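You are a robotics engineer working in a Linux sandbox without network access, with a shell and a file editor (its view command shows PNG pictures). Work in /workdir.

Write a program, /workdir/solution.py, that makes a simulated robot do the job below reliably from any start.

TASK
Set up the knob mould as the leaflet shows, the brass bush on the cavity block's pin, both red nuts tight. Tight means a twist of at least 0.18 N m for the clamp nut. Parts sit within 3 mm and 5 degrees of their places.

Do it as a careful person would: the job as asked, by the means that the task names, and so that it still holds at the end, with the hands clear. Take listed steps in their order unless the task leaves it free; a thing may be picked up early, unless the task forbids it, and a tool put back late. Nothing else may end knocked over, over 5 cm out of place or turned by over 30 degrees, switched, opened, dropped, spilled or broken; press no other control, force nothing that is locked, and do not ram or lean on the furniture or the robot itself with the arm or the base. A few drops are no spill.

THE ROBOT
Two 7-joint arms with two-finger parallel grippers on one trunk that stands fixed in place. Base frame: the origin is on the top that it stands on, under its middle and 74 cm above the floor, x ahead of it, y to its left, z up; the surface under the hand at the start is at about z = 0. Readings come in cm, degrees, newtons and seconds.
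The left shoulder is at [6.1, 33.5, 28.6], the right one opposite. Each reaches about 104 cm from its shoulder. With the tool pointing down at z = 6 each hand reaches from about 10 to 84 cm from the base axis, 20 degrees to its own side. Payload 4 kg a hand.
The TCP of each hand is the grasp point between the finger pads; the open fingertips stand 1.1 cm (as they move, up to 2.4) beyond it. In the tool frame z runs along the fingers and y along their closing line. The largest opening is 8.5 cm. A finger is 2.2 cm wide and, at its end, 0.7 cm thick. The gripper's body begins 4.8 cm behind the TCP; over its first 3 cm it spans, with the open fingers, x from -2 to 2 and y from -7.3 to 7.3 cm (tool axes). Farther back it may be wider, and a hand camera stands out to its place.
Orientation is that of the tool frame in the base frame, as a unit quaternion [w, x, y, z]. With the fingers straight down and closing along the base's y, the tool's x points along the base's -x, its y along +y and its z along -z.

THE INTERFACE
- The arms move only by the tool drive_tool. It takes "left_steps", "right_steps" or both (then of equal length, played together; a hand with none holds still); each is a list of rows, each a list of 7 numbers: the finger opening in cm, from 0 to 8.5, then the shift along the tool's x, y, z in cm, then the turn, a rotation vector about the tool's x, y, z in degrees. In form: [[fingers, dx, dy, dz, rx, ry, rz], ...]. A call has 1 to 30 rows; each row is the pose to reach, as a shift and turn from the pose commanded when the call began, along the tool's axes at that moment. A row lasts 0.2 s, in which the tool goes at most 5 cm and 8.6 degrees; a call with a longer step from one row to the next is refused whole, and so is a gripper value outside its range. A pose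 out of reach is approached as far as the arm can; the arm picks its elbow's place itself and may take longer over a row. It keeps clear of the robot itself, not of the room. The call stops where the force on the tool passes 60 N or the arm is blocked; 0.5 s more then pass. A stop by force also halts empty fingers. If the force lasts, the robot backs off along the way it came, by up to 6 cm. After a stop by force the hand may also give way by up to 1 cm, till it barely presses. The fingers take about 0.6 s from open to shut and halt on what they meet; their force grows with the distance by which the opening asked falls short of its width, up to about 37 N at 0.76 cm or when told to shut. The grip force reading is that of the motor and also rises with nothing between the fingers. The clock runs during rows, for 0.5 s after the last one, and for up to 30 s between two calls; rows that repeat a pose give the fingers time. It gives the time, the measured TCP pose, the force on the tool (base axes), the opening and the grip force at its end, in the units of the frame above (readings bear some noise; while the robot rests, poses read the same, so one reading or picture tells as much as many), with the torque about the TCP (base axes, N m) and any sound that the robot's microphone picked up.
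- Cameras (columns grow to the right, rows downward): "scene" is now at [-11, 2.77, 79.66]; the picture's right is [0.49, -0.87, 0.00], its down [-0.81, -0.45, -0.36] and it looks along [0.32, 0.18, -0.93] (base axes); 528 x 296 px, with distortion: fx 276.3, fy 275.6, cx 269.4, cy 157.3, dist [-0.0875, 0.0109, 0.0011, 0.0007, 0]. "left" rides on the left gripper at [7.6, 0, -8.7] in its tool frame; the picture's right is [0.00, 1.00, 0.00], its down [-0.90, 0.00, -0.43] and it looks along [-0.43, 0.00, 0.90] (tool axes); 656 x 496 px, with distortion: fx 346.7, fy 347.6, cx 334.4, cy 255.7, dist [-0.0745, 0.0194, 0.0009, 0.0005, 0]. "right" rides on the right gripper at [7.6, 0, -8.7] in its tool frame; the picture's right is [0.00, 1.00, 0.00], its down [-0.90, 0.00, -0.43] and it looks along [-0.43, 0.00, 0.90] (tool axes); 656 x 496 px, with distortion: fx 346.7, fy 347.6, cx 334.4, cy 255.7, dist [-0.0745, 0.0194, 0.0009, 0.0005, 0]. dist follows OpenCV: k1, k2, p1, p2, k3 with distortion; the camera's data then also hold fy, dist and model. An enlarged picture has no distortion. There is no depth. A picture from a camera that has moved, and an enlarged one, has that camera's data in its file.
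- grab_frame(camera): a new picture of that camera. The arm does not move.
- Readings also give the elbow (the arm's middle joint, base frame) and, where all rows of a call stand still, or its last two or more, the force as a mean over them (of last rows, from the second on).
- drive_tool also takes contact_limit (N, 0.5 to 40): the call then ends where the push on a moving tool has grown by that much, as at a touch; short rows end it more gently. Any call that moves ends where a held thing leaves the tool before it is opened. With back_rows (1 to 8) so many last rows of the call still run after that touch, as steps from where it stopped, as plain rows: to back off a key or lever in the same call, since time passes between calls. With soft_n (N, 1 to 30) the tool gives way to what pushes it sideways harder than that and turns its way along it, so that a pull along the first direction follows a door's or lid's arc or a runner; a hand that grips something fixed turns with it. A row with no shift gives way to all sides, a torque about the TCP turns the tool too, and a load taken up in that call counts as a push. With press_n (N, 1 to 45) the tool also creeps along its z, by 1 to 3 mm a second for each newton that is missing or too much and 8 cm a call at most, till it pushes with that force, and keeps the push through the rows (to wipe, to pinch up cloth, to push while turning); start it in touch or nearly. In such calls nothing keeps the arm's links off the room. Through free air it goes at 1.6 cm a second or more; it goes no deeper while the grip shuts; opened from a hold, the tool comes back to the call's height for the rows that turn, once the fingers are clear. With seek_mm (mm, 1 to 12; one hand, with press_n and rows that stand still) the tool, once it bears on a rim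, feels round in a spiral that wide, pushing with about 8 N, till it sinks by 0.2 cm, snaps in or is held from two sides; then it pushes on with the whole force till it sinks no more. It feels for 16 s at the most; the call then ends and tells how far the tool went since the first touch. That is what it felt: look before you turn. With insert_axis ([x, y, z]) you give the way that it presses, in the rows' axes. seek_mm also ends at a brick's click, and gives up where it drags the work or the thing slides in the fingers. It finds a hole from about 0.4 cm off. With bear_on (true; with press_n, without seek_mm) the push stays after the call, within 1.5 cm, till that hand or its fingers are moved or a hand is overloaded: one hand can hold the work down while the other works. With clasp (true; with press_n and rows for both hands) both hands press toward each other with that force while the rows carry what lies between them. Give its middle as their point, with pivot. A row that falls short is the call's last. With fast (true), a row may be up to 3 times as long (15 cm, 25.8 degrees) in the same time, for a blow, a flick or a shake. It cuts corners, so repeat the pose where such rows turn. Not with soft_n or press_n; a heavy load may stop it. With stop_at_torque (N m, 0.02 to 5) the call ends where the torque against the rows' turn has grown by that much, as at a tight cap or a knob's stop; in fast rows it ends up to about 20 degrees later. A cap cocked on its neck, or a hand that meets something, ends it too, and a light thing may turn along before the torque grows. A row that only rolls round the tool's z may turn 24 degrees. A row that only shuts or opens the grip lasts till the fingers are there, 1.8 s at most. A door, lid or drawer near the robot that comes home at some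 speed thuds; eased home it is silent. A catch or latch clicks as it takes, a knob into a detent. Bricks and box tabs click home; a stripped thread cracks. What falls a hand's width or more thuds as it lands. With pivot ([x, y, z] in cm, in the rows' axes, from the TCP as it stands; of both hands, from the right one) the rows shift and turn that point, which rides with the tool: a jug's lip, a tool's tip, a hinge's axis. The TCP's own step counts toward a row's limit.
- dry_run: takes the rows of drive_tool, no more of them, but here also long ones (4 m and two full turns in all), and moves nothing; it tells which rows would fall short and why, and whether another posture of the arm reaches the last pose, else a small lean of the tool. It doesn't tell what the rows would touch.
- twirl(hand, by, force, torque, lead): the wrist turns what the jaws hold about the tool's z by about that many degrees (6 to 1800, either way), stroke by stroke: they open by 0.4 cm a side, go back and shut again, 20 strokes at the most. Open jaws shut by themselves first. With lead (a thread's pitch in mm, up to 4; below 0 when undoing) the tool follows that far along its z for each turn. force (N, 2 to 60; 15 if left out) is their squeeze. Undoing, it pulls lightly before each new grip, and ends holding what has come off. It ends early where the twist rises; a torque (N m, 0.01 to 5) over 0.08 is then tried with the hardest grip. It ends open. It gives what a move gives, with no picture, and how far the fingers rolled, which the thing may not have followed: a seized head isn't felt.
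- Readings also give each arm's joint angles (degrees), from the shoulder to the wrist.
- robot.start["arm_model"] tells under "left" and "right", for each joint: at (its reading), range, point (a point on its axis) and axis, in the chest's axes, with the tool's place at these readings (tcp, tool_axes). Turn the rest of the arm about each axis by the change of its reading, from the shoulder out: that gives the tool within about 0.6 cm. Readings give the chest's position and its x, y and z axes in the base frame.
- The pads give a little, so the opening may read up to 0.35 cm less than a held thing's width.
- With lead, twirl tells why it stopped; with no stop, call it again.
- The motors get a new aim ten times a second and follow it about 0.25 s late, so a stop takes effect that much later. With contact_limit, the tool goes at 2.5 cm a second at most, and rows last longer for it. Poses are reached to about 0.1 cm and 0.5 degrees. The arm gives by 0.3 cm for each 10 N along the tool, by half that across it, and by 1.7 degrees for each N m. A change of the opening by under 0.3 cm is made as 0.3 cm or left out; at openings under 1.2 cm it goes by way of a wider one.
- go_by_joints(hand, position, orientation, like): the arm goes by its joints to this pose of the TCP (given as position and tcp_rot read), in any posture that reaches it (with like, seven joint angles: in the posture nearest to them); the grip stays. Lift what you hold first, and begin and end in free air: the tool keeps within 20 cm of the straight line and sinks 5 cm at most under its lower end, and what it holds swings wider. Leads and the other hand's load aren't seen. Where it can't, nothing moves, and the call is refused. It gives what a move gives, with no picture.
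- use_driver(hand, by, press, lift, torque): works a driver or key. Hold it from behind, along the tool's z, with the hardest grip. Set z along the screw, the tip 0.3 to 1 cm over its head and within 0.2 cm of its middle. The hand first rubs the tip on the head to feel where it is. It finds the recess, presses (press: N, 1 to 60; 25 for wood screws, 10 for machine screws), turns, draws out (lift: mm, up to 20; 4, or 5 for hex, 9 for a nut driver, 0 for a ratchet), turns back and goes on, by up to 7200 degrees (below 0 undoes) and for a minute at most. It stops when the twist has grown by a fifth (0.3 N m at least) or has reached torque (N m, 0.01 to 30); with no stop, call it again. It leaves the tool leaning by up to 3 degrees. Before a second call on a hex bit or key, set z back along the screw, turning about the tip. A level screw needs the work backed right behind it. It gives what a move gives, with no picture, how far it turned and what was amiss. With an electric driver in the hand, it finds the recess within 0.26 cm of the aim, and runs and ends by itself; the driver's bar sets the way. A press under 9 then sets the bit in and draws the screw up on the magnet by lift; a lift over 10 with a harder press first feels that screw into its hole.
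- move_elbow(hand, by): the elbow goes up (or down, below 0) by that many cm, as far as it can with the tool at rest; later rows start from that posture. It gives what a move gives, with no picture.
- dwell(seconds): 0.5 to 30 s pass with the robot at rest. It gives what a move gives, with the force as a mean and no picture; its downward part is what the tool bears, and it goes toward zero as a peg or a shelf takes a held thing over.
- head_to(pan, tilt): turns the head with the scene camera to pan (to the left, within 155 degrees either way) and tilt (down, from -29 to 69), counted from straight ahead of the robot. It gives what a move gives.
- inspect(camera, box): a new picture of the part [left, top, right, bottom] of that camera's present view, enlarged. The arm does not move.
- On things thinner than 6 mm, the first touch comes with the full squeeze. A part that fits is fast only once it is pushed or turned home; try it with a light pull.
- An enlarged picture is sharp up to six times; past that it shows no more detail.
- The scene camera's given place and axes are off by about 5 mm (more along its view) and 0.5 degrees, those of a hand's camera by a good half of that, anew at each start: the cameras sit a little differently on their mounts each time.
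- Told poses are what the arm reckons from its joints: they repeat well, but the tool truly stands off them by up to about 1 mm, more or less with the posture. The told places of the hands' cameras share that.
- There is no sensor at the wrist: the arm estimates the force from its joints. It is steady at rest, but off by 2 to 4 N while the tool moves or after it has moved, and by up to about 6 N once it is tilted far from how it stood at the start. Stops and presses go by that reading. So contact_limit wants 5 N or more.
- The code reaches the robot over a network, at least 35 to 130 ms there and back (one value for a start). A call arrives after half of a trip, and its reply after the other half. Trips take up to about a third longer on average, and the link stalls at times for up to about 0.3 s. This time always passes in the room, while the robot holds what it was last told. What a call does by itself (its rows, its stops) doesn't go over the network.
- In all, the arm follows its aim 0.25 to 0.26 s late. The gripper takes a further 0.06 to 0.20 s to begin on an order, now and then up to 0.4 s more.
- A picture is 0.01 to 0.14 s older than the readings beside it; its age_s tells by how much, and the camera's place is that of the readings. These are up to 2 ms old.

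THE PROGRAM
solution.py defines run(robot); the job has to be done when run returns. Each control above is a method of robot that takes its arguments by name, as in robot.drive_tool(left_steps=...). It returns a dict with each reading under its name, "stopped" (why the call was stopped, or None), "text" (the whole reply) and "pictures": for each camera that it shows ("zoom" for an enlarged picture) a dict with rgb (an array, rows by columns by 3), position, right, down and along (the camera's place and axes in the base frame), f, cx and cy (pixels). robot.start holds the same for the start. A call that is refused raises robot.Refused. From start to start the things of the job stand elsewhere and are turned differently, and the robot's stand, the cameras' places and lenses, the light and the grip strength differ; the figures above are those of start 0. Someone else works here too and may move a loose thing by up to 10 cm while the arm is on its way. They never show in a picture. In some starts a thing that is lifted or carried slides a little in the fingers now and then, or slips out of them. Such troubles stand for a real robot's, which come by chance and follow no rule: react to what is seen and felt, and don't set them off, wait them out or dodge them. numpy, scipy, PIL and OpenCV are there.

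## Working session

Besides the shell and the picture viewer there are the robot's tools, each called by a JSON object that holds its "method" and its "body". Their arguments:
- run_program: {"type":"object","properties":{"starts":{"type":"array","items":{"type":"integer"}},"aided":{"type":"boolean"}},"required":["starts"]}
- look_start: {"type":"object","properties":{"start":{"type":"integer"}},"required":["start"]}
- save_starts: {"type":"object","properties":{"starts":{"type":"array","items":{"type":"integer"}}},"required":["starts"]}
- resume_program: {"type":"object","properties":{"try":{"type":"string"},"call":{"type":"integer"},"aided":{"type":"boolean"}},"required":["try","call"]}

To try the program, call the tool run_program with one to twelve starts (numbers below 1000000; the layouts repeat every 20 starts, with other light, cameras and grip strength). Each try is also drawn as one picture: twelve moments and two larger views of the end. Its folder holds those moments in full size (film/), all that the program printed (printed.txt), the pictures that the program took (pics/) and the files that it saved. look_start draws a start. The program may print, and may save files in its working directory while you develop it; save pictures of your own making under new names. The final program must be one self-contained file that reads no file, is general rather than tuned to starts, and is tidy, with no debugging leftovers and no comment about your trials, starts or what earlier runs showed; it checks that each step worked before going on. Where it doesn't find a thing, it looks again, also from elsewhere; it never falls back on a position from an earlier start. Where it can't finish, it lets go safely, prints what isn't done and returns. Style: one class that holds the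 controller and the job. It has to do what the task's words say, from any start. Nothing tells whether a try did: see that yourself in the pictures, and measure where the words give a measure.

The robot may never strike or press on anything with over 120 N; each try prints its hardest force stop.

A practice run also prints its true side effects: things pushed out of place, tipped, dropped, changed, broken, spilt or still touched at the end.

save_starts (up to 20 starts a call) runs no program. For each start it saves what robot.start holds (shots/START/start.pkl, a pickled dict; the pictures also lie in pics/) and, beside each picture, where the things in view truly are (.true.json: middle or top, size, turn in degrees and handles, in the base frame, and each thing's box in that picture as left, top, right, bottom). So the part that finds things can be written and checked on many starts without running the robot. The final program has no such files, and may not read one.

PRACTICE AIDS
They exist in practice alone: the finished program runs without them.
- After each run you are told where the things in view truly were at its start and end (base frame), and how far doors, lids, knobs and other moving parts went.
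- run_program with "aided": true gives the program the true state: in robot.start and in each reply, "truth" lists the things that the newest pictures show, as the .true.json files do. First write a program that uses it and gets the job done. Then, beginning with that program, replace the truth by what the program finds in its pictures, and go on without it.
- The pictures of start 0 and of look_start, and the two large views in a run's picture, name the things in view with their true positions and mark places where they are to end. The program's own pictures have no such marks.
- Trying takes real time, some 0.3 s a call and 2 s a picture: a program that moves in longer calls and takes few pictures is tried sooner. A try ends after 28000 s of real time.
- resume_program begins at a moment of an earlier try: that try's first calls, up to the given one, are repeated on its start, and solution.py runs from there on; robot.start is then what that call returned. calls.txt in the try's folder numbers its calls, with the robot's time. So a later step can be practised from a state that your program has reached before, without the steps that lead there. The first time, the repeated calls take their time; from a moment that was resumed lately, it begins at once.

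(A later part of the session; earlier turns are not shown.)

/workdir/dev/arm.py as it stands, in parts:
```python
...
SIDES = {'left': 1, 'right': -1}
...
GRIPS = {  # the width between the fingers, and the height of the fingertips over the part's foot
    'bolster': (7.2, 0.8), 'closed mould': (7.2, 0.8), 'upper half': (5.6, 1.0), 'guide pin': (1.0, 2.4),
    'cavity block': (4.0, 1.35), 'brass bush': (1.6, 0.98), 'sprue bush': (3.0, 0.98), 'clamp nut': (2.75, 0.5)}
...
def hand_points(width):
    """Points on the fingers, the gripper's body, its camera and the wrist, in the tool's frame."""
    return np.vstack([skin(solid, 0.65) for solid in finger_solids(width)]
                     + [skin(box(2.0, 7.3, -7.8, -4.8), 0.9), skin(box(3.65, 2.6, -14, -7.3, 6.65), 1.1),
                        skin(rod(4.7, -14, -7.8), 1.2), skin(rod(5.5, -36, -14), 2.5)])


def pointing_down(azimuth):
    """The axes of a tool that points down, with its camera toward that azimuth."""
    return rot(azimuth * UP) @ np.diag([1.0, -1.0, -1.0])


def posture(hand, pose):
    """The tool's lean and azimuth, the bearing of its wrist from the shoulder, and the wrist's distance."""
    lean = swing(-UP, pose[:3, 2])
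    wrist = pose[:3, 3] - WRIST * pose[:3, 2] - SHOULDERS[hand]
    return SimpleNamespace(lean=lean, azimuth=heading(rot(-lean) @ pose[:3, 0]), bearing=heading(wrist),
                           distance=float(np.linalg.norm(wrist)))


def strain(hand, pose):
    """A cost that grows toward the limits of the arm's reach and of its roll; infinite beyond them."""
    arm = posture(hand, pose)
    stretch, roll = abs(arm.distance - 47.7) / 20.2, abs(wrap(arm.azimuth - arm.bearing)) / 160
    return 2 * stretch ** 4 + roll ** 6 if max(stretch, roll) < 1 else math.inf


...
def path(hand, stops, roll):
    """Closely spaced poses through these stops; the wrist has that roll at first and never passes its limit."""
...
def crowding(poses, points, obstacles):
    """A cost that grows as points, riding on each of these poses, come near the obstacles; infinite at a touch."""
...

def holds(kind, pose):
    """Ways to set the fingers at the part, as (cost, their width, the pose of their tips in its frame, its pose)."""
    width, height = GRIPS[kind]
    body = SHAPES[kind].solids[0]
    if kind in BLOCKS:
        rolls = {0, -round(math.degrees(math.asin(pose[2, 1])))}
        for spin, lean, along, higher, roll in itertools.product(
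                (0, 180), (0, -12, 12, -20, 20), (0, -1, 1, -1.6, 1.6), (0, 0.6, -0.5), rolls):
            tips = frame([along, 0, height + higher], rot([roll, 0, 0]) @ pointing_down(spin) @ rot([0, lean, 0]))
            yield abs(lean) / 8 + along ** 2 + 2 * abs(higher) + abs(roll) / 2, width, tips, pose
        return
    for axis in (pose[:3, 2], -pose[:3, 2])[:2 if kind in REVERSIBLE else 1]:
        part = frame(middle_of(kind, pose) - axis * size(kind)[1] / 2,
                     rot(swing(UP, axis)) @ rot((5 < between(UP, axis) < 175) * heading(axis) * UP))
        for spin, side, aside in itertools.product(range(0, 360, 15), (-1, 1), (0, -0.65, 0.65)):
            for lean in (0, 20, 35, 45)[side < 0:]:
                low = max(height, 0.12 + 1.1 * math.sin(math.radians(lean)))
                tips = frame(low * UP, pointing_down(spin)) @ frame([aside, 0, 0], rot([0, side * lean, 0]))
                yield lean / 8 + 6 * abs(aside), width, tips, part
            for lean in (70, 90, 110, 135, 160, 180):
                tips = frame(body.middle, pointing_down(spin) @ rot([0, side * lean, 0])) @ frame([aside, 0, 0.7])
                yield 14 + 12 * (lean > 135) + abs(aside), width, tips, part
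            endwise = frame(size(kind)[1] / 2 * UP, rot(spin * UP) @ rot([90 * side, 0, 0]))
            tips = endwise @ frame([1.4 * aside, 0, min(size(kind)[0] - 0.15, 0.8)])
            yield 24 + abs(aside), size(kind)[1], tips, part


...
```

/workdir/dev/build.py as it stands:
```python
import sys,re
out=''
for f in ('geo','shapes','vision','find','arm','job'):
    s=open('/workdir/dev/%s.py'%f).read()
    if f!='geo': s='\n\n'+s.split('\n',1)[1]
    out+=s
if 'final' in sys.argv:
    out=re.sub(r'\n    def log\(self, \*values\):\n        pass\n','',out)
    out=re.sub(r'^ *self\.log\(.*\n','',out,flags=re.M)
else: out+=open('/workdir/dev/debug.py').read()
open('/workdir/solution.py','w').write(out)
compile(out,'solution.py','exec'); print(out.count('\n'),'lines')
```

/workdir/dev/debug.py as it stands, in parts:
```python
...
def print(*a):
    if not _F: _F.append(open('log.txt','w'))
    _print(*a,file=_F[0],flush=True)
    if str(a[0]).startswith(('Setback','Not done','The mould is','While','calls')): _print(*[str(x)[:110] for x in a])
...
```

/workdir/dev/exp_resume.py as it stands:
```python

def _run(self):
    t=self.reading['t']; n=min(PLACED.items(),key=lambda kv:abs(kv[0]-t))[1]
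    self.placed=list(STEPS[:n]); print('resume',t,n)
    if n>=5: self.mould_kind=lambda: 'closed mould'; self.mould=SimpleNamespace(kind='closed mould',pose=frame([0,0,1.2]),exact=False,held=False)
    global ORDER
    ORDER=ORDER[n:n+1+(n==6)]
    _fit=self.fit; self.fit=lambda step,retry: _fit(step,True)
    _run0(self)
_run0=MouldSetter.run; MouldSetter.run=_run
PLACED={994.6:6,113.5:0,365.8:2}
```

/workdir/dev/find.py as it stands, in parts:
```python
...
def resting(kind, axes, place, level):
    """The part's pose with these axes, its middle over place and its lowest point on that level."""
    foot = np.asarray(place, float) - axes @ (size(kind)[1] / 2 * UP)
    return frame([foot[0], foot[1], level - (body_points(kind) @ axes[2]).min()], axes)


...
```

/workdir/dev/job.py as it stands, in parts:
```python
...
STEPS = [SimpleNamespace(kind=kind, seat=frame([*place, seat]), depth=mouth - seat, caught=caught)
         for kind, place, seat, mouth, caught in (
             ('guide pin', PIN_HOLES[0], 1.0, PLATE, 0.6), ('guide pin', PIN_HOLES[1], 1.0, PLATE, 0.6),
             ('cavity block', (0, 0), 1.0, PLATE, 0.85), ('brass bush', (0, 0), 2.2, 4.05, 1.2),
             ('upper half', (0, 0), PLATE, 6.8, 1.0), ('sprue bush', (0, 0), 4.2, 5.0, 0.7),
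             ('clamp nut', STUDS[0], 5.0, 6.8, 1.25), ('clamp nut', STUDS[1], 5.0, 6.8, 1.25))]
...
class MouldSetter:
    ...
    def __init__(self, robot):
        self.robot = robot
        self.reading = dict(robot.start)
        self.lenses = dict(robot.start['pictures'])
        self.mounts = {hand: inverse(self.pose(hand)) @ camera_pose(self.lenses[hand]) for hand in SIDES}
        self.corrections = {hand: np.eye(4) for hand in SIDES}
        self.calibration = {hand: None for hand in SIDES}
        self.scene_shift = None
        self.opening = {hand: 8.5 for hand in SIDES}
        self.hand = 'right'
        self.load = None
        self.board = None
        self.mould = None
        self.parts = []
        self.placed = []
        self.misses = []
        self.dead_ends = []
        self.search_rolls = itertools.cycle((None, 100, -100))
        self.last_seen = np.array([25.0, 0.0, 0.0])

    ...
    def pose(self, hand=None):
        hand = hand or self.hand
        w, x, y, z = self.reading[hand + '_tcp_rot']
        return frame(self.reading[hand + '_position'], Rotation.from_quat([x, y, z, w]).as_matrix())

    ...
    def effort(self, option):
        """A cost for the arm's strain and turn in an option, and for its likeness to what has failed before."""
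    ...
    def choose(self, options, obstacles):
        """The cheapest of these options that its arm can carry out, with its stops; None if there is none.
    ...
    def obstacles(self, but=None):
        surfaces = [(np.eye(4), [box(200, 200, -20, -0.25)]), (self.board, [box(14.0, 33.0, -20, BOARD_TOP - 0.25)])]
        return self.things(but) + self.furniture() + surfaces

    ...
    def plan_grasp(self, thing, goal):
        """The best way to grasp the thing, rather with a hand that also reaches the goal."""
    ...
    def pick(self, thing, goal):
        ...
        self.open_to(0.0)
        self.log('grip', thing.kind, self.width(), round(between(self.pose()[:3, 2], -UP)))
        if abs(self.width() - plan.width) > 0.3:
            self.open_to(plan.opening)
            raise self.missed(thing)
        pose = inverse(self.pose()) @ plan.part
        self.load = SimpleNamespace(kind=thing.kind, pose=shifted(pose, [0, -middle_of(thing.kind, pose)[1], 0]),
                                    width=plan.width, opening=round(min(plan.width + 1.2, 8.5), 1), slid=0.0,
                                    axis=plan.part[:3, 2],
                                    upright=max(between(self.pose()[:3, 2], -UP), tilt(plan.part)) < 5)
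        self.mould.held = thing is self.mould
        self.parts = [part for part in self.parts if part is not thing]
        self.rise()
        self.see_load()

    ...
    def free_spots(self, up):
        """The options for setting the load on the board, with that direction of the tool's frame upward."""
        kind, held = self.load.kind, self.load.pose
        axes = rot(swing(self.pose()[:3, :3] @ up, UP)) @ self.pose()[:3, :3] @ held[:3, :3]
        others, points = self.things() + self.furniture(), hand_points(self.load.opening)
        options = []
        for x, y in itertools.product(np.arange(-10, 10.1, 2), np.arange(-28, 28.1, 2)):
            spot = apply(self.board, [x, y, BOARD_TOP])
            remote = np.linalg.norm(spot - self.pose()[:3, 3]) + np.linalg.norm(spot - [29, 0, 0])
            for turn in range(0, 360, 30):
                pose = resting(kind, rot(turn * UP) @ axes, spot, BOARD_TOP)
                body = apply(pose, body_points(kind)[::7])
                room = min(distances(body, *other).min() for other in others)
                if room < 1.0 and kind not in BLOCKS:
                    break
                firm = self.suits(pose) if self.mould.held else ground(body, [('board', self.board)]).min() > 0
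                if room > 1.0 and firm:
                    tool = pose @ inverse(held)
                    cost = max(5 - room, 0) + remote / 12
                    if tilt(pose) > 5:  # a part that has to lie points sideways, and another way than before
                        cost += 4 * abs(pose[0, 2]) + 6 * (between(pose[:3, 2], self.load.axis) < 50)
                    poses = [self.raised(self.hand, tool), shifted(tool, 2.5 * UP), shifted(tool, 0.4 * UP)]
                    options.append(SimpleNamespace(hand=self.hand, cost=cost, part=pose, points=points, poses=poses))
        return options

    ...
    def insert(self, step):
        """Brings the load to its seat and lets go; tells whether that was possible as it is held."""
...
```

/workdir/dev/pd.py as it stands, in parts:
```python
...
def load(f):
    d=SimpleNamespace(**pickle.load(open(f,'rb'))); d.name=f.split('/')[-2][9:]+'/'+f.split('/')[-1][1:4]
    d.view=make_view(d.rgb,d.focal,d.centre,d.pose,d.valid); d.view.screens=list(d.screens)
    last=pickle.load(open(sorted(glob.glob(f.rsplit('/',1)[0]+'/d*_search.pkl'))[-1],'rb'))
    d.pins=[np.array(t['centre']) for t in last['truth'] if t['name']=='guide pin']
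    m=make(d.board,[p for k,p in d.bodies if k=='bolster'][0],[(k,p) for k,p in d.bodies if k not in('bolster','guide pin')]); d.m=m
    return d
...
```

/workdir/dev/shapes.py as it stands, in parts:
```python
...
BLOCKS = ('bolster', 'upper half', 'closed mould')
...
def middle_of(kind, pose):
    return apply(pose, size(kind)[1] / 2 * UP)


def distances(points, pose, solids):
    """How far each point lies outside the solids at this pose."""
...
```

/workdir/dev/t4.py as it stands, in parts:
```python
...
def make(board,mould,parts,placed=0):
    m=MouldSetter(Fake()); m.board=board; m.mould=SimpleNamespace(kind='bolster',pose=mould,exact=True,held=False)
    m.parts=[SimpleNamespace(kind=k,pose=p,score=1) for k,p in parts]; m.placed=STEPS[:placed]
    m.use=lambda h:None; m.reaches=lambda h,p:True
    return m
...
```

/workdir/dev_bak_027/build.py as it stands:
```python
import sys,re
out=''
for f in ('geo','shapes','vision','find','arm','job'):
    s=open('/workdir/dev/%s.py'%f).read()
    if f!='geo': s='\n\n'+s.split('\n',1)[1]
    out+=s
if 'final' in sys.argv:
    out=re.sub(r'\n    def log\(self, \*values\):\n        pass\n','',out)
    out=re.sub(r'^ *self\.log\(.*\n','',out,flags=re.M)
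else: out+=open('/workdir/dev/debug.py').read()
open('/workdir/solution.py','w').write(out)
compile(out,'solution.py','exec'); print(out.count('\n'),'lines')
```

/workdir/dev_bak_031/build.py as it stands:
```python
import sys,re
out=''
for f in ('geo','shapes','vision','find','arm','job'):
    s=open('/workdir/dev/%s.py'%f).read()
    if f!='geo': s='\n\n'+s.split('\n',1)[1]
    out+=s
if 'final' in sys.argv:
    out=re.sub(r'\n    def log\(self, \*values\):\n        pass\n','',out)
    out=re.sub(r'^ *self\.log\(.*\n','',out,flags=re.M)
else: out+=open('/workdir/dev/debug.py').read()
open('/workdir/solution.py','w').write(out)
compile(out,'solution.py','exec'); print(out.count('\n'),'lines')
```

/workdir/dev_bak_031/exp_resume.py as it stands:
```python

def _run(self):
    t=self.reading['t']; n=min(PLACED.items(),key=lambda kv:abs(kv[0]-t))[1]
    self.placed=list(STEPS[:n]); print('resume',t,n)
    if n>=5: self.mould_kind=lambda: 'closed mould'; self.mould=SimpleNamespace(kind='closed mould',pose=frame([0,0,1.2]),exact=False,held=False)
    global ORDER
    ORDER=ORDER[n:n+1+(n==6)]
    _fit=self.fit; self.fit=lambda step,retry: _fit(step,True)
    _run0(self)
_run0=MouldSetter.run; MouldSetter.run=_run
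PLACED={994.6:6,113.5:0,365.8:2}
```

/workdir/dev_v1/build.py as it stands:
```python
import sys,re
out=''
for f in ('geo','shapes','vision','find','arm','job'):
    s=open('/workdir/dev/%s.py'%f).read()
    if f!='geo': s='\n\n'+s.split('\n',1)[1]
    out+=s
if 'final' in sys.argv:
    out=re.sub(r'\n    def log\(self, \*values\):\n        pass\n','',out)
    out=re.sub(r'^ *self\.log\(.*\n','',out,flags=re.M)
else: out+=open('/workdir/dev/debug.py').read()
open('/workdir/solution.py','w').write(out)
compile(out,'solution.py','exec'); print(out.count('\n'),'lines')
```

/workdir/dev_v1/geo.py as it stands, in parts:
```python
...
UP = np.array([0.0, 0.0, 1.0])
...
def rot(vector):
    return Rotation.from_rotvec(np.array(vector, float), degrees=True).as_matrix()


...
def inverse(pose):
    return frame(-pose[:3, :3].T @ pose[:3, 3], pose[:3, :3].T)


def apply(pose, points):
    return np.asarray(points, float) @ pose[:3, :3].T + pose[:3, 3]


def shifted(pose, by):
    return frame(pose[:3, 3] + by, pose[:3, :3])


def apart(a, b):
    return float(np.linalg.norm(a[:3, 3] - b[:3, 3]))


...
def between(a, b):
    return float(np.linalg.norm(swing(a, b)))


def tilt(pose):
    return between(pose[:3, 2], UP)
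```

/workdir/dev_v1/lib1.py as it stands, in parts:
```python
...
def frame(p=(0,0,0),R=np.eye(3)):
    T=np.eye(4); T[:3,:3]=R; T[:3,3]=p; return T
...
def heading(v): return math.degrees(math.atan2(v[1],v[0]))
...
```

View /workdir/m0.png

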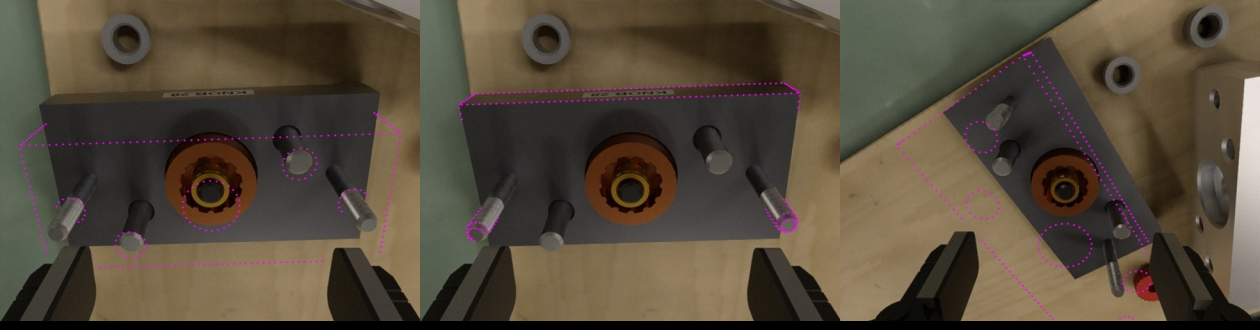

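```bash
cd /workdir; grep -h "upper half has slipped\|bolster has slipped" runs/0{1,2,3}*/printed.txt | sort | uniq -c; cat > dev/t15.py <<'E'
from t4 import *
def show(m,thing):
    def ch(options,obst):
        rows=[]
        for o in options:
            rel=round(between(o.part[:3,2],-o.poses[-1][:3,2]))
            if rel>56: continue
            e=m.effort(o)
            cloud=np.vstack([apply(p,o.points) for p in o.poses]); g=[distances(cloud,*ob).min() for ob in obst]
            c=crowding(o.poses,o.points,obst)
            rows.append((o.cost+e+c,min(g),int(np.argmin(g)),o.cost,e,c,o.hand,o.opening,rel,[round(posture(o.hand,p).distance) for p in (o.poses[0],o.poses[-1],o.later[0])]))
        print('  righting options',len(rows))
        for r in sorted(rows,key=lambda r:(r[0],-r[1]))[:3]: print('   tot %.1f gap %.2f obst %d cost %.1f eff %.1f crowd %.1f'%r[:6],r[6:])
    keep=m.choose; m.route=lambda h,g,o=():[g]; p=m.plan_grasp(thing,m.mould.pose[:3,3])
    print('  chosen',p and (p.hand,round(p.cost,1),round(between(p.part[:3,2],-p.poses[-1][:3,2]))))
    m.choose=ch; m.plan_grasp(thing,m.mould.pose[:3,3]); m.choose=keep
if __name__=='__main__':
  B=frame([25.9,1,0]); P=frame([25.9,-3.2,1.2],rot(23*UP))
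  for xy in ((33.2,-11.2),(35.85,-15.4)):
    for a in (90,-90,-60,-120,0,180):
        m=make(B,P,[('clamp nut',resting('clamp nut',rot(a*UP)@rot([0,90,0]),[*xy,0],1.2))],7); m.mould.kind='closed mould'
        print(xy,a); show(m,m.parts[0])
E
cd dev; python3 t15.py; grep -c "dry:" ../runs/032_start14/log.txt
```

```text
      2 Setback: the bolster has slipped from the fingers.
     10 Setback: the upper half has slipped from the fingers.
      1 Setback: the upper half has slipped.
(33.2, -11.2) 90
  chosen ('right', np.float64(14.2), 90)
  righting options 96
   tot inf gap 0.06 obst 8 cost 8.2 eff 0.6 crowd inf ('left', 4.3, 45, [38, 39, 40])
   tot inf gap 0.06 obst 8 cost 8.9 eff 0.6 crowd inf ('left', 3.5, 45, [38, 39, 40])
   tot inf gap 0.06 obst 8 cost 11.2 eff 0.6 crowd inf ('left', 3.2, 45, [38, 39, 40])
(33.2, -11.2) -90
  chosen ('right', np.float64(14.2), 90)
  righting options 96
   tot 19.5 gap 0.29 obst 13 cost 9.1 eff 0.9 crowd 9.5 ('right', 3.5, 45, [34, 33, 34])
   tot 19.6 gap 0.29 obst 13 cost 9.1 eff 1.0 crowd 9.5 ('right', 3.5, 45, [34, 33, 34])
   tot 24.8 gap 0.25 obst 13 cost 8.4 eff 0.9 crowd 15.4 ('right', 4.3, 45, [34, 33, 34])
(33.2, -11.2) -60
  chosen ('right', np.float64(7.3), 45)
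  righting options 96
   tot 10.1 gap 0.76 obst 0 cost 7.3 eff 0.6 crowd 2.2 ('right', 4.3, 45, [41, 39, 39])
   tot 11.1 gap 0.76 obst 0 cost 7.3 eff 0.6 crowd 3.2 ('right', 4.3, 45, [41, 39, 39])
   tot 12.6 gap 0.36 obst 0 cost 8.0 eff 0.6 crowd 4.0 ('right', 3.5, 45, [41, 39, 39])
(33.2, -11.2) -120
  chosen ('right', np.float64(14.2), 90)
  righting options 96
   tot inf gap 0.76 obst 0 cost 7.1 eff inf crowd 2.2 ('left', 4.3, 45, [69, 67, 67])
   tot inf gap 0.76 obst 0 cost 7.3 eff inf crowd 2.2 ('right', 4.3, 45, [14, 16, 16])
   tot inf gap 0.76 obst 0 cost 7.1 eff inf crowd 2.2 ('left', 4.3, 45, [69, 67, 67])
(33.2, -11.2) 0
  chosen ('right', np.float64(14.2), 90)
  righting options 96
   tot inf gap -2.88 obst 11 cost 7.1 eff inf crowd inf ('left', 4.3, 45, [70, 68, 68])
   tot inf gap -2.88 obst 11 cost 7.8 eff inf crowd inf ('left', 3.5, 45, [70, 68, 68])
   tot inf gap -2.88 obst 11 cost 10.1 eff inf crowd inf ('left', 3.2, 45, [70, 68, 68])
(33.2, -11.2) 180
  chosen ('right', np.float64(14.2), 90)
  righting options 96
   tot 20.2 gap 0.29 obst 13 cost 8.9 eff 0.7 crowd 10.5 ('left', 3.5, 45, [52, 51, 51])
   tot 23.6 gap 0.29 obst 13 cost 8.9 eff 0.3 crowd 14.4 ('left', 3.5, 45, [52, 51, 51])
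   tot 25.7 gap 0.25 obst 13 cost 8.2 eff 0.7 crowd 16.8 ('left', 4.3, 45, [52, 51, 51])
(35.85, -15.4) 90
  chosen ('right', np.float64(7.3), 45)
  righting options 96
   tot 9.9 gap 0.76 obst 0 cost 7.1 eff 0.6 crowd 2.2 ('left', 4.3, 45, [37, 39, 39])
   tot 10.5 gap 0.76 obst 0 cost 7.3 eff 1.1 crowd 2.2 ('right', 4.3, 45, [54, 51, 52])
   tot 12.5 gap 0.36 obst 0 cost 7.8 eff 0.6 crowd 4.0 ('left', 3.5, 45, [37, 39, 39])
(35.85, -15.4) -90
  chosen ('right', np.float64(7.3), 45)
  righting options 96
   tot 11.0 gap 0.76 obst 0 cost 7.3 eff 1.5 crowd 2.2 ('right', 4.3, 45, [31, 30, 31])
   tot 11.1 gap 0.76 obst 0 cost 7.3 eff 1.6 crowd 2.2 ('right', 4.3, 45, [31, 30, 31])
   tot 13.6 gap 0.36 obst 0 cost 8.0 eff 1.5 crowd 4.0 ('right', 3.5, 45, [31, 30, 31])
(35.85, -15.4) -60
  chosen ('right', np.float64(7.3), 45)
  righting options 96
   tot 11.2 gap 0.76 obst 0 cost 7.3 eff 0.6 crowd 3.2 ('right', 4.3, 45, [44, 42, 42])
   tot 13.7 gap 0.36 obst 0 cost 8.0 eff 0.6 crowd 5.1 ('right', 3.5, 45, [44, 42, 42])
   tot 18.2 gap 0.48 obst 13 cost 11.7 eff 0.6 crowd 6.0 ('right', 4.3, 45, [44, 42, 42])
(35.85, -15.4) -120
  chosen ('right', np.float64(14.2), 90)
  righting options 96
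   tot inf gap 0.76 obst 0 cost 7.1 eff inf crowd 2.2 ('left', 4.3, 45, [74, 72, 72])
   tot inf gap 0.76 obst 0 cost 7.3 eff inf crowd 2.2 ('right', 4.3, 45, [17, 18, 19])
   tot inf gap 0.76 obst 0 cost 7.1 eff inf crowd 2.2 ('left', 4.3, 45, [74, 72, 72])
(35.85, -15.4) 0
  chosen ('right', np.float64(14.2), 90)
  righting options 96
   tot inf gap -4.46 obst 11 cost 7.1 eff inf crowd inf ('left', 4.3, 45, [75, 73, 73])
   tot inf gap -4.46 obst 11 cost 7.8 eff inf crowd inf ('left', 3.5, 45, [75, 73, 73])
   tot inf gap -4.46 obst 11 cost 10.1 eff inf crowd inf ('left', 3.2, 45, [75, 73, 73])
(35.85, -15.4) 180
  chosen ('left', np.float64(7.1), 45)
  righting options 96
   tot 9.6 gap 0.76 obst 0 cost 7.1 eff 0.3 crowd 2.2 ('left', 4.3, 45, [49, 49, 50])
   tot 10.0 gap 0.76 obst 0 cost 7.1 eff 0.7 crowd 2.2 ('left', 4.3, 45, [49, 49, 50])
   tot 12.1 gap 0.36 obst 0 cost 7.8 eff 0.3 crowd 4.0 ('left', 3.5, 45, [49, 49, 50])
0
```

```bash
cd /workdir; cat > dev/t16.py <<'E'
from t4 import *
rng=np.random.default_rng(1); ok=0; n=0; T=0
for trial in range(int(sys.argv[1])):
    bx=rng.choice([25.9,30.9,35.9]); by=rng.uniform(-12,11); B=frame([bx,by,0])
    P=frame([np.clip(bx+rng.uniform(-6,6),24,36),np.clip(by+rng.uniform(-12,12),-14,14),1.2],rot(rng.uniform(0,180)*UP))
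    kind=['clamp nut','guide pin','sprue bush','brass bush','cavity block'][trial%5]; placed={'clamp nut':7,'guide pin':1,'sprue bush':5,'brass bush':3,'cavity block':2}[kind]
    parts=[]
    for st in STEPS[placed+1:]:
        for _ in range(50):
            p=apply(B,[rng.uniform(-11,11),rng.uniform(-28,28),1.2])
            if np.linalg.norm(p-P[:3,3])>(15 if st.kind in BLOCKS else 10) and all(np.linalg.norm(p-q[:3,3])>9 for _,q in parts): parts.append((st.kind,frame(p,rot(rng.uniform(0,180)*UP)))); break
    m=make(B,P,parts,placed); m.route=lambda h,g,o=():[g]; m.hand=rng.choice(['left','right'])
    at=P[:3,3]+[rng.uniform(-8,8),rng.uniform(-12,12),0]
    lying=resting(kind,rot(rng.uniform(0,360)*UP)@rot([0,90,0]),at,1.2)
    tool=frame(middle_of(kind,lying)+1.7*UP,pointing_down(heading(lying[:3,2])+rng.choice([0,180])))
    pose0=m.pose; up=shifted(tool,9*UP); m.pose=lambda hand=None: up if hand in(None,m.hand) else pose0(hand)
    m.load=SimpleNamespace(kind=kind,pose=inverse(tool)@lying,width=GRIPS[kind][0],opening=GRIPS[kind][0]+1.2,axis=lying[:3,2])
    t=time.process_time(); o=m.choose(m.free_spots(-UP),m.obstacles()); T+=time.process_time()-t
    m.load=None; part=SimpleNamespace(kind=kind,pose=shifted(o.part,[*rng.normal(0,.4,2),0]),score=1); m.parts.append(part)
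    g=m.plan_grasp(part,P[:3,3]); rel=round(between(g.part[:3,2],-g.poses[-1][:3,2])); n+=1; ok+=rel<56
    if rel>=56: print('bad',kind,middle_of(kind,part.pose).round(1),round(heading(part.pose[:3,2])),'mould',P[:2,3].round(1),'cost %.1f'%o.cost)
print(ok,'of',n,'t %.1f'%(T/n))
E
cd dev; python3 t16.py 40 | tail -14; cd ..; python3 - <<'E'
import sys; sys.path.insert(0,'dev'); from ed import *
sub('job.py','''                    if tilt(pose) > 5:  # a part that has to lie points sideways, and another way than before
                        cost += 4 * abs(pose[0, 2]) + 6 * (between(pose[:3, 2], self.load.axis) < 50)
''','''                    if 60 < tilt(pose) < 120:  # a part that has to lie rather points another way than before
                        cost += righting(kind, pose, others) + 6 * (between(pose[:3, 2], self.load.axis) < 50)
''')
sub('arm.py','''def holds(kind, pose):''','''def righting(kind, pose, obstacles):
    """A cost, 20 at most, for grasping a lying part aslant from its top, so that it can be set upright."""
    axes = pointing_down(heading(-pose[:3, 2])) @ rot([0, 45, 0])
    tool = frame(middle_of(kind, pose) - 2.5 * axes[:, 2], axes)
    poses = [tool, tool @ frame(-4 * UP)]
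    cost = 3 * min(max(strain(hand, pose) for pose in poses) for hand in SIDES)
    if cost < 20:
        cost += 3 * crowding(poses, hand_points(5.5)[::4], obstacles)
    return min(cost, 20)


def holds(kind, pose):''')
E
cd dev; python3 t16.py 40 | tail -14
```

```text
bad brass bush [28.7 -3.2  2. ] -88 mould [32.7  7.6] cost 1.6
bad cavity block [25.9  7.4  3.2] 103 mould [36.   0.1] cost 2.9
bad clamp nut [27.2  1.5  2.6] 84 mould [36.  -7.5] cost 2.3
bad brass bush [34.8  5.8  2. ] 102 mould [30.6 -6.3] cost 2.8
bad guide pin [29.8 -4.   1.7] -88 mould [28.2  9.6] cost 1.9
bad sprue bush [ 26.1 -10.1   2.7] 90 mould [33.8  1.7] cost 2.6
bad clamp nut [29.3 -0.8  2.6] -77 mould [ 36. -11.] cost 2.8
bad clamp nut [36.4 10.4  2.6] -95 mould [30.4 -1.1] cost 2.9
bad guide pin [40.4 -0.1  1.7] 88 mould [30.3  7.4] cost 3.0
bad sprue bush [36.6  4.7  2.7] -82 mould [36. -5.] cost 2.4
bad clamp nut [30.2  1.   2.6] -97 mould [36.  -6.9] cost 1.7
bad sprue bush [36.2  5.8  2.7] -97 mould [31.1 -3.3] cost 2.5
bad brass bush [25.2  6.5  2. ] -95 mould [ 28.9 -12.2] cost 3.6
24 of 40 t 1.9
bad sprue bush [ 30.5 -14.2   2.7] 172 mould [34.3 -3.7] cost 2.3
bad guide pin [33.8 -6.   1.7] -178 mould [28.2  9.6] cost 2.4
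bad guide pin [28.5  2.4  1.7] 133 mould [30.8 -7.6] cost 2.8
37 of 40 t 4.4
```

```bash
cd /workdir; cmp solution.py final_031.py && echo "solution is final_031"; grep -n "def righting" -A10 dev/arm.py | head -12; cd dev; sed -i 's/^from t4 import \*/from t15 import */; s/^\(    if rel>=56: print(.*\)$/\1; show(m,part)/' t16.py; python3 t16.py 40 | tail -20 | cut -c1-130
```

```text
solution is final_031
101:def righting(kind, pose, obstacles):
102-    """A cost, 20 at most, for grasping a lying part aslant from its top, so that it can be set upright."""
103-    axes = pointing_down(heading(-pose[:3, 2])) @ rot([0, 45, 0])
104-    tool = frame(middle_of(kind, pose) - 2.5 * axes[:, 2], axes)
105-    poses = [tool, tool @ frame(-4 * UP)]
106-    cost = 3 * min(max(strain(hand, pose) for pose in poses) for hand in SIDES)
107-    if cost < 20:
108-        cost += 3 * crowding(poses, hand_points(5.5)[::4], obstacles)
109-    return min(cost, 20)
110-
111-
bad sprue bush [ 30.5 -14.2   2.7] 172 mould [34.3 -3.7] cost 2.3
  chosen ('left', np.float64(14.0), 90)
  righting options 120
   tot 18.3 gap 0.37 obst 13 cost 8.9 eff 0.3 crowd 9.1 ('left', 3.8, 45, [51, 51, 51])
   tot 18.7 gap 0.37 obst 13 cost 8.9 eff 0.7 crowd 9.1 ('left', 3.8, 45, [51, 51, 51])
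   tot 30.9 gap 0.25 obst 2 cost 11.2 eff 0.3 crowd 19.4 ('left', 3.5, 45, [51, 51, 51])
bad guide pin [33.8 -6.   1.7] -178 mould [28.2  9.6] cost 2.4
  chosen ('right', np.float64(15.0), 90)
  righting options 96
   tot inf gap -0.52 obst 11 cost 8.9 eff 2.1 crowd inf ('left', 2.6, 45, [66, 65, 65])
   tot inf gap -0.52 obst 11 cost 9.6 eff 2.1 crowd inf ('left', 1.8, 45, [66, 65, 65])
   tot inf gap -0.52 obst 11 cost 11.9 eff 2.1 crowd inf ('left', 1.5, 45, [66, 65, 65])
bad guide pin [28.5  2.4  1.7] 133 mould [30.8 -7.6] cost 2.8
  chosen ('left', np.float64(15.0), 90)
  righting options 96
   tot 41.8 gap 0.25 obst 6 cost 11.5 eff 0.4 crowd 29.8 ('right', 1.5, 45, [44, 43, 43])
   tot 45.3 gap 0.19 obst 7 cost 9.2 eff 0.4 crowd 35.6 ('right', 1.8, 45, [44, 43, 43])
   tot 47.6 gap 0.25 obst 6 cost 17.4 eff 0.4 crowd 29.8 ('right', 1.5, 45, [44, 43, 43])
37 of 40 t 4.2
```

```bash
cd /workdir; python3 - <<'E'
import sys; sys.path.insert(0,'dev'); from ed import *
sub('job.py','''                    if 60 < tilt(pose) < 120:  # a part that has to lie rather points another way than before
                        cost += righting(kind, pose, others) + 6 * (between(pose[:3, 2], self.load.axis) < 50)
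''','''                    if 60 < tilt(pose) < 120:  # a part that has to lie is not laid as it has lain before
                        cost += righting(kind, pose, others) + 6 * sum(
                            apart(pose, old) < 12 and between(pose[:3, 2], old[:3, 2]) < 50 for old in self.origins)
''')
sub('job.py','''                                    axis=plan.part[:3, 2],
''','')
sub('job.py','''        self.mould.held = thing is self.mould
        self.parts = [part''','''        self.origins.append(plan.part)
        self.mould.held = thing is self.mould
        self.parts = [part''')
sub('job.py','''        self.dead_ends = []
''','''        self.dead_ends = []
        self.origins = []
''')
sub('arm.py','''    poses = [tool, tool @ frame(-4 * UP)]
''','''    poses = [tool @ frame(-back * UP) for back in (0, 6)]
''')
sub('arm.py','''    cost = 3 * min(max(strain(hand, pose) for pose in poses) for hand in SIDES)
    if cost < 20:
        cost += 3 * crowding(poses, hand_points(5.5)[::4], obstacles)
''','''    cost = 3 * min(max(strain(hand, stop) for stop in poses) for hand in SIDES)
    if cost < 20:
        cost += 3 * crowding(poses, hand_points(6.0)[::2], obstacles)
''')
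E
grep -n "load.axis" dev/job.py; cd dev; sed -i 's/; show(m,part)//; s/,axis=lying\[:3,2\])/); m.origins=[lying]/' t16.py; python3 t16.py 60 | tail -8 | cut -c1-130; cd ..; awk '/CHAOS drop sprue/{f=1} f' runs/032_start1/log.txt | grep "search\|sprue\|survey" | cut -c1-170 | awk 'NR<6 || NR>17' | head -16
```

```text
60 of 60 t 4.5
  #478 CHAOS drop sprue bush 0.93 [33.3  8.8 12.7]
Setback: CHAOS sprue bush.
  #494 survey cl[33.9, 11.2]/1.00/t0 cl[47.1, -8.7]/1.49/t0 cl[41.9, 5.0]/1.47/t0
  #498 t586 l seat sprue bush 0.06 local [ 0.   -0.   -0.15] 0.1deg ERR [ 1.17  1.57 -1.  ] tilt 0
  #501 t591 l seat sprue bush 0.14 local [-0.    0.   -0.14] 0.1deg ERR [ 1.2   1.57 -0.99] tilt 0
  #547 t646 r search [ 26. -26.  -0.] []
  #550 t648 r search [ 43. -26.  -0.] []
  #560 t671 l search [26. 46.  0.] []
  #563 t673 l search [43. 46.  0.] []
  #567 t678 l search [  9. -26.   0.] []
  #572 t689 l search [ 9. 46.  0.] []
  #581 t706 r search [ 26. -44.  -0.] []
  #584 t708 r search [ 43. -44.  -0.] []
  #587 t711 r search [  9. -44.   0.] []
Setback: the sprue bush is nowhere to be seen.
  #602 survey cl[34.0, 11.2]/1.00/t0 cl[47.1, -8.7]/1.49/t0 cl[41.9, 5.0]/1.47/t0
```

```bash
cd /workdir; sed -n '545p' runs/032_start14/calls.txt; T=$(sed -n '545p' runs/032_start14/calls.txt | awk '{print $2}'); sed -i "s/^PLACED=.*/PLACED={$T:6}/" dev/exp_resume.py; python3 dev/build.py; cat dev/exp_resume.py >> solution.py; tail -1 solution.py
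```

```text
545 843.0 s drive_tool
1788 lines
PLACED={843.0:6}
```

{"method": "resume_program", "body": {"try": "032_start14", "call": 545, "aided": true}}

```text
start 14: the program ran to its end; ended at 1228 s after 153 calls; force stops 0; side effects: none; picture: runs/033_start14/film.png
truly, at the start (base frame, cm): mould bolster middle [11.2, 2.1, 4.3], turned 84.0 degrees; cavity block middle [17.2, -16.7, 2.7], turned -29.0 degrees; brass bush middle [8.9, -16.8, 0.8], turned 30.0 degrees; upper mould half middle [27.0, 15.8, 2.6], turned -119.0 degrees; sprue bush middle [27.0, -22.8, 2.2], turned 134.0 degrees; clamp nut middle [36.2, 9.9, 1.9], turned -27.0 degrees; clamp nut middle [32.5, -9.9, 1.9], turned 68.0 degrees; leaflet middle [52.3, -5.3, 13.3], turned -89.0 degrees; microfibre cloth middle [25.8, -46.3, 2.0], its own corners [[24.7, -44.8, 0.1], [20.3, -53.2, 0.1], [33.1, -47.6, 0.1], [32.3, -35.9, 0.1]], 22% lying open; mould kit board middle [25.9, 1.0, 1.2], turned -90.0 degrees
truly, at the end (base frame, cm): mould bolster middle [25.9, -3.2, 4.6], turned 23.0 degrees; guide pin middle [23.4, -6.1, 4.2], turned 1.0 degrees; guide pin middle [28.3, -0.3, 4.2], turned 149.0 degrees; upper mould half middle [25.8, -3.2, 4.8], turned -157.0 degrees; sprue bush middle [25.8, -3.3, 6.4], turned 141.0 degrees; clamp nut middle [31.0, -0.9, 6.9], turned -71.0 degrees; clamp nut middle [20.7, -5.4, 6.9], turned -23.0 degrees; microfibre cloth middle [25.8, -46.3, 2.0], its own corners [[24.7, -44.8, 0.1], [20.3, -53.2, 0.1], [33.1, -47.6, 0.1], [32.3, -35.9, 0.1]], 22% lying open
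The mould is set up.
calls 150 pics 36 cpu 21
```

```bash
cd /workdir; python3 dev/build.py final; cp solution.py final_034.py; awk 'length>120{print FNR": "$0}' solution.py; grep -n "self.log\|truth\|open(\|CHAOS\|PLACED" solution.py | head; grep -c "^class " solution.py; diff final_031.py solution.py
```

```text
1720 lines
1
796a797,807
> def righting(kind, pose, obstacles):
>     """A cost, 20 at most, for grasping a lying part aslant from its top, so that it can be set upright."""
>     axes = pointing_down(heading(-pose[:3, 2])) @ rot([0, 45, 0])
>     tool = frame(middle_of(kind, pose) - 2.5 * axes[:, 2], axes)
>     poses = [tool @ frame(-back * UP) for back in (0, 6)]
>     cost = 3 * min(max(strain(hand, stop) for stop in poses) for hand in SIDES)
>     if cost < 20:
>         cost += 3 * crowding(poses, hand_points(6.0)[::2], obstacles)
>     return min(cost, 20)
> 
> 
885a897
>         self.origins = []
1411d1422
<                                     axis=plan.part[:3, 2],
1412a1424
>         self.origins.append(plan.part)
1450,1451c1462,1464
<                     if tilt(pose) > 5:  # a part that has to lie points sideways, and another way than before
<                         cost += 4 * abs(pose[0, 2]) + 6 * (between(pose[:3, 2], self.load.axis) < 50)
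---
>                     if 60 < tilt(pose) < 120:  # a part that has to lie is not laid as it has lain before
>                         cost += righting(kind, pose, others) + 6 * sum(
>                             apart(pose, old) < 12 and between(pose[:3, 2], old[:3, 2]) < 50 for old in self.origins)
```

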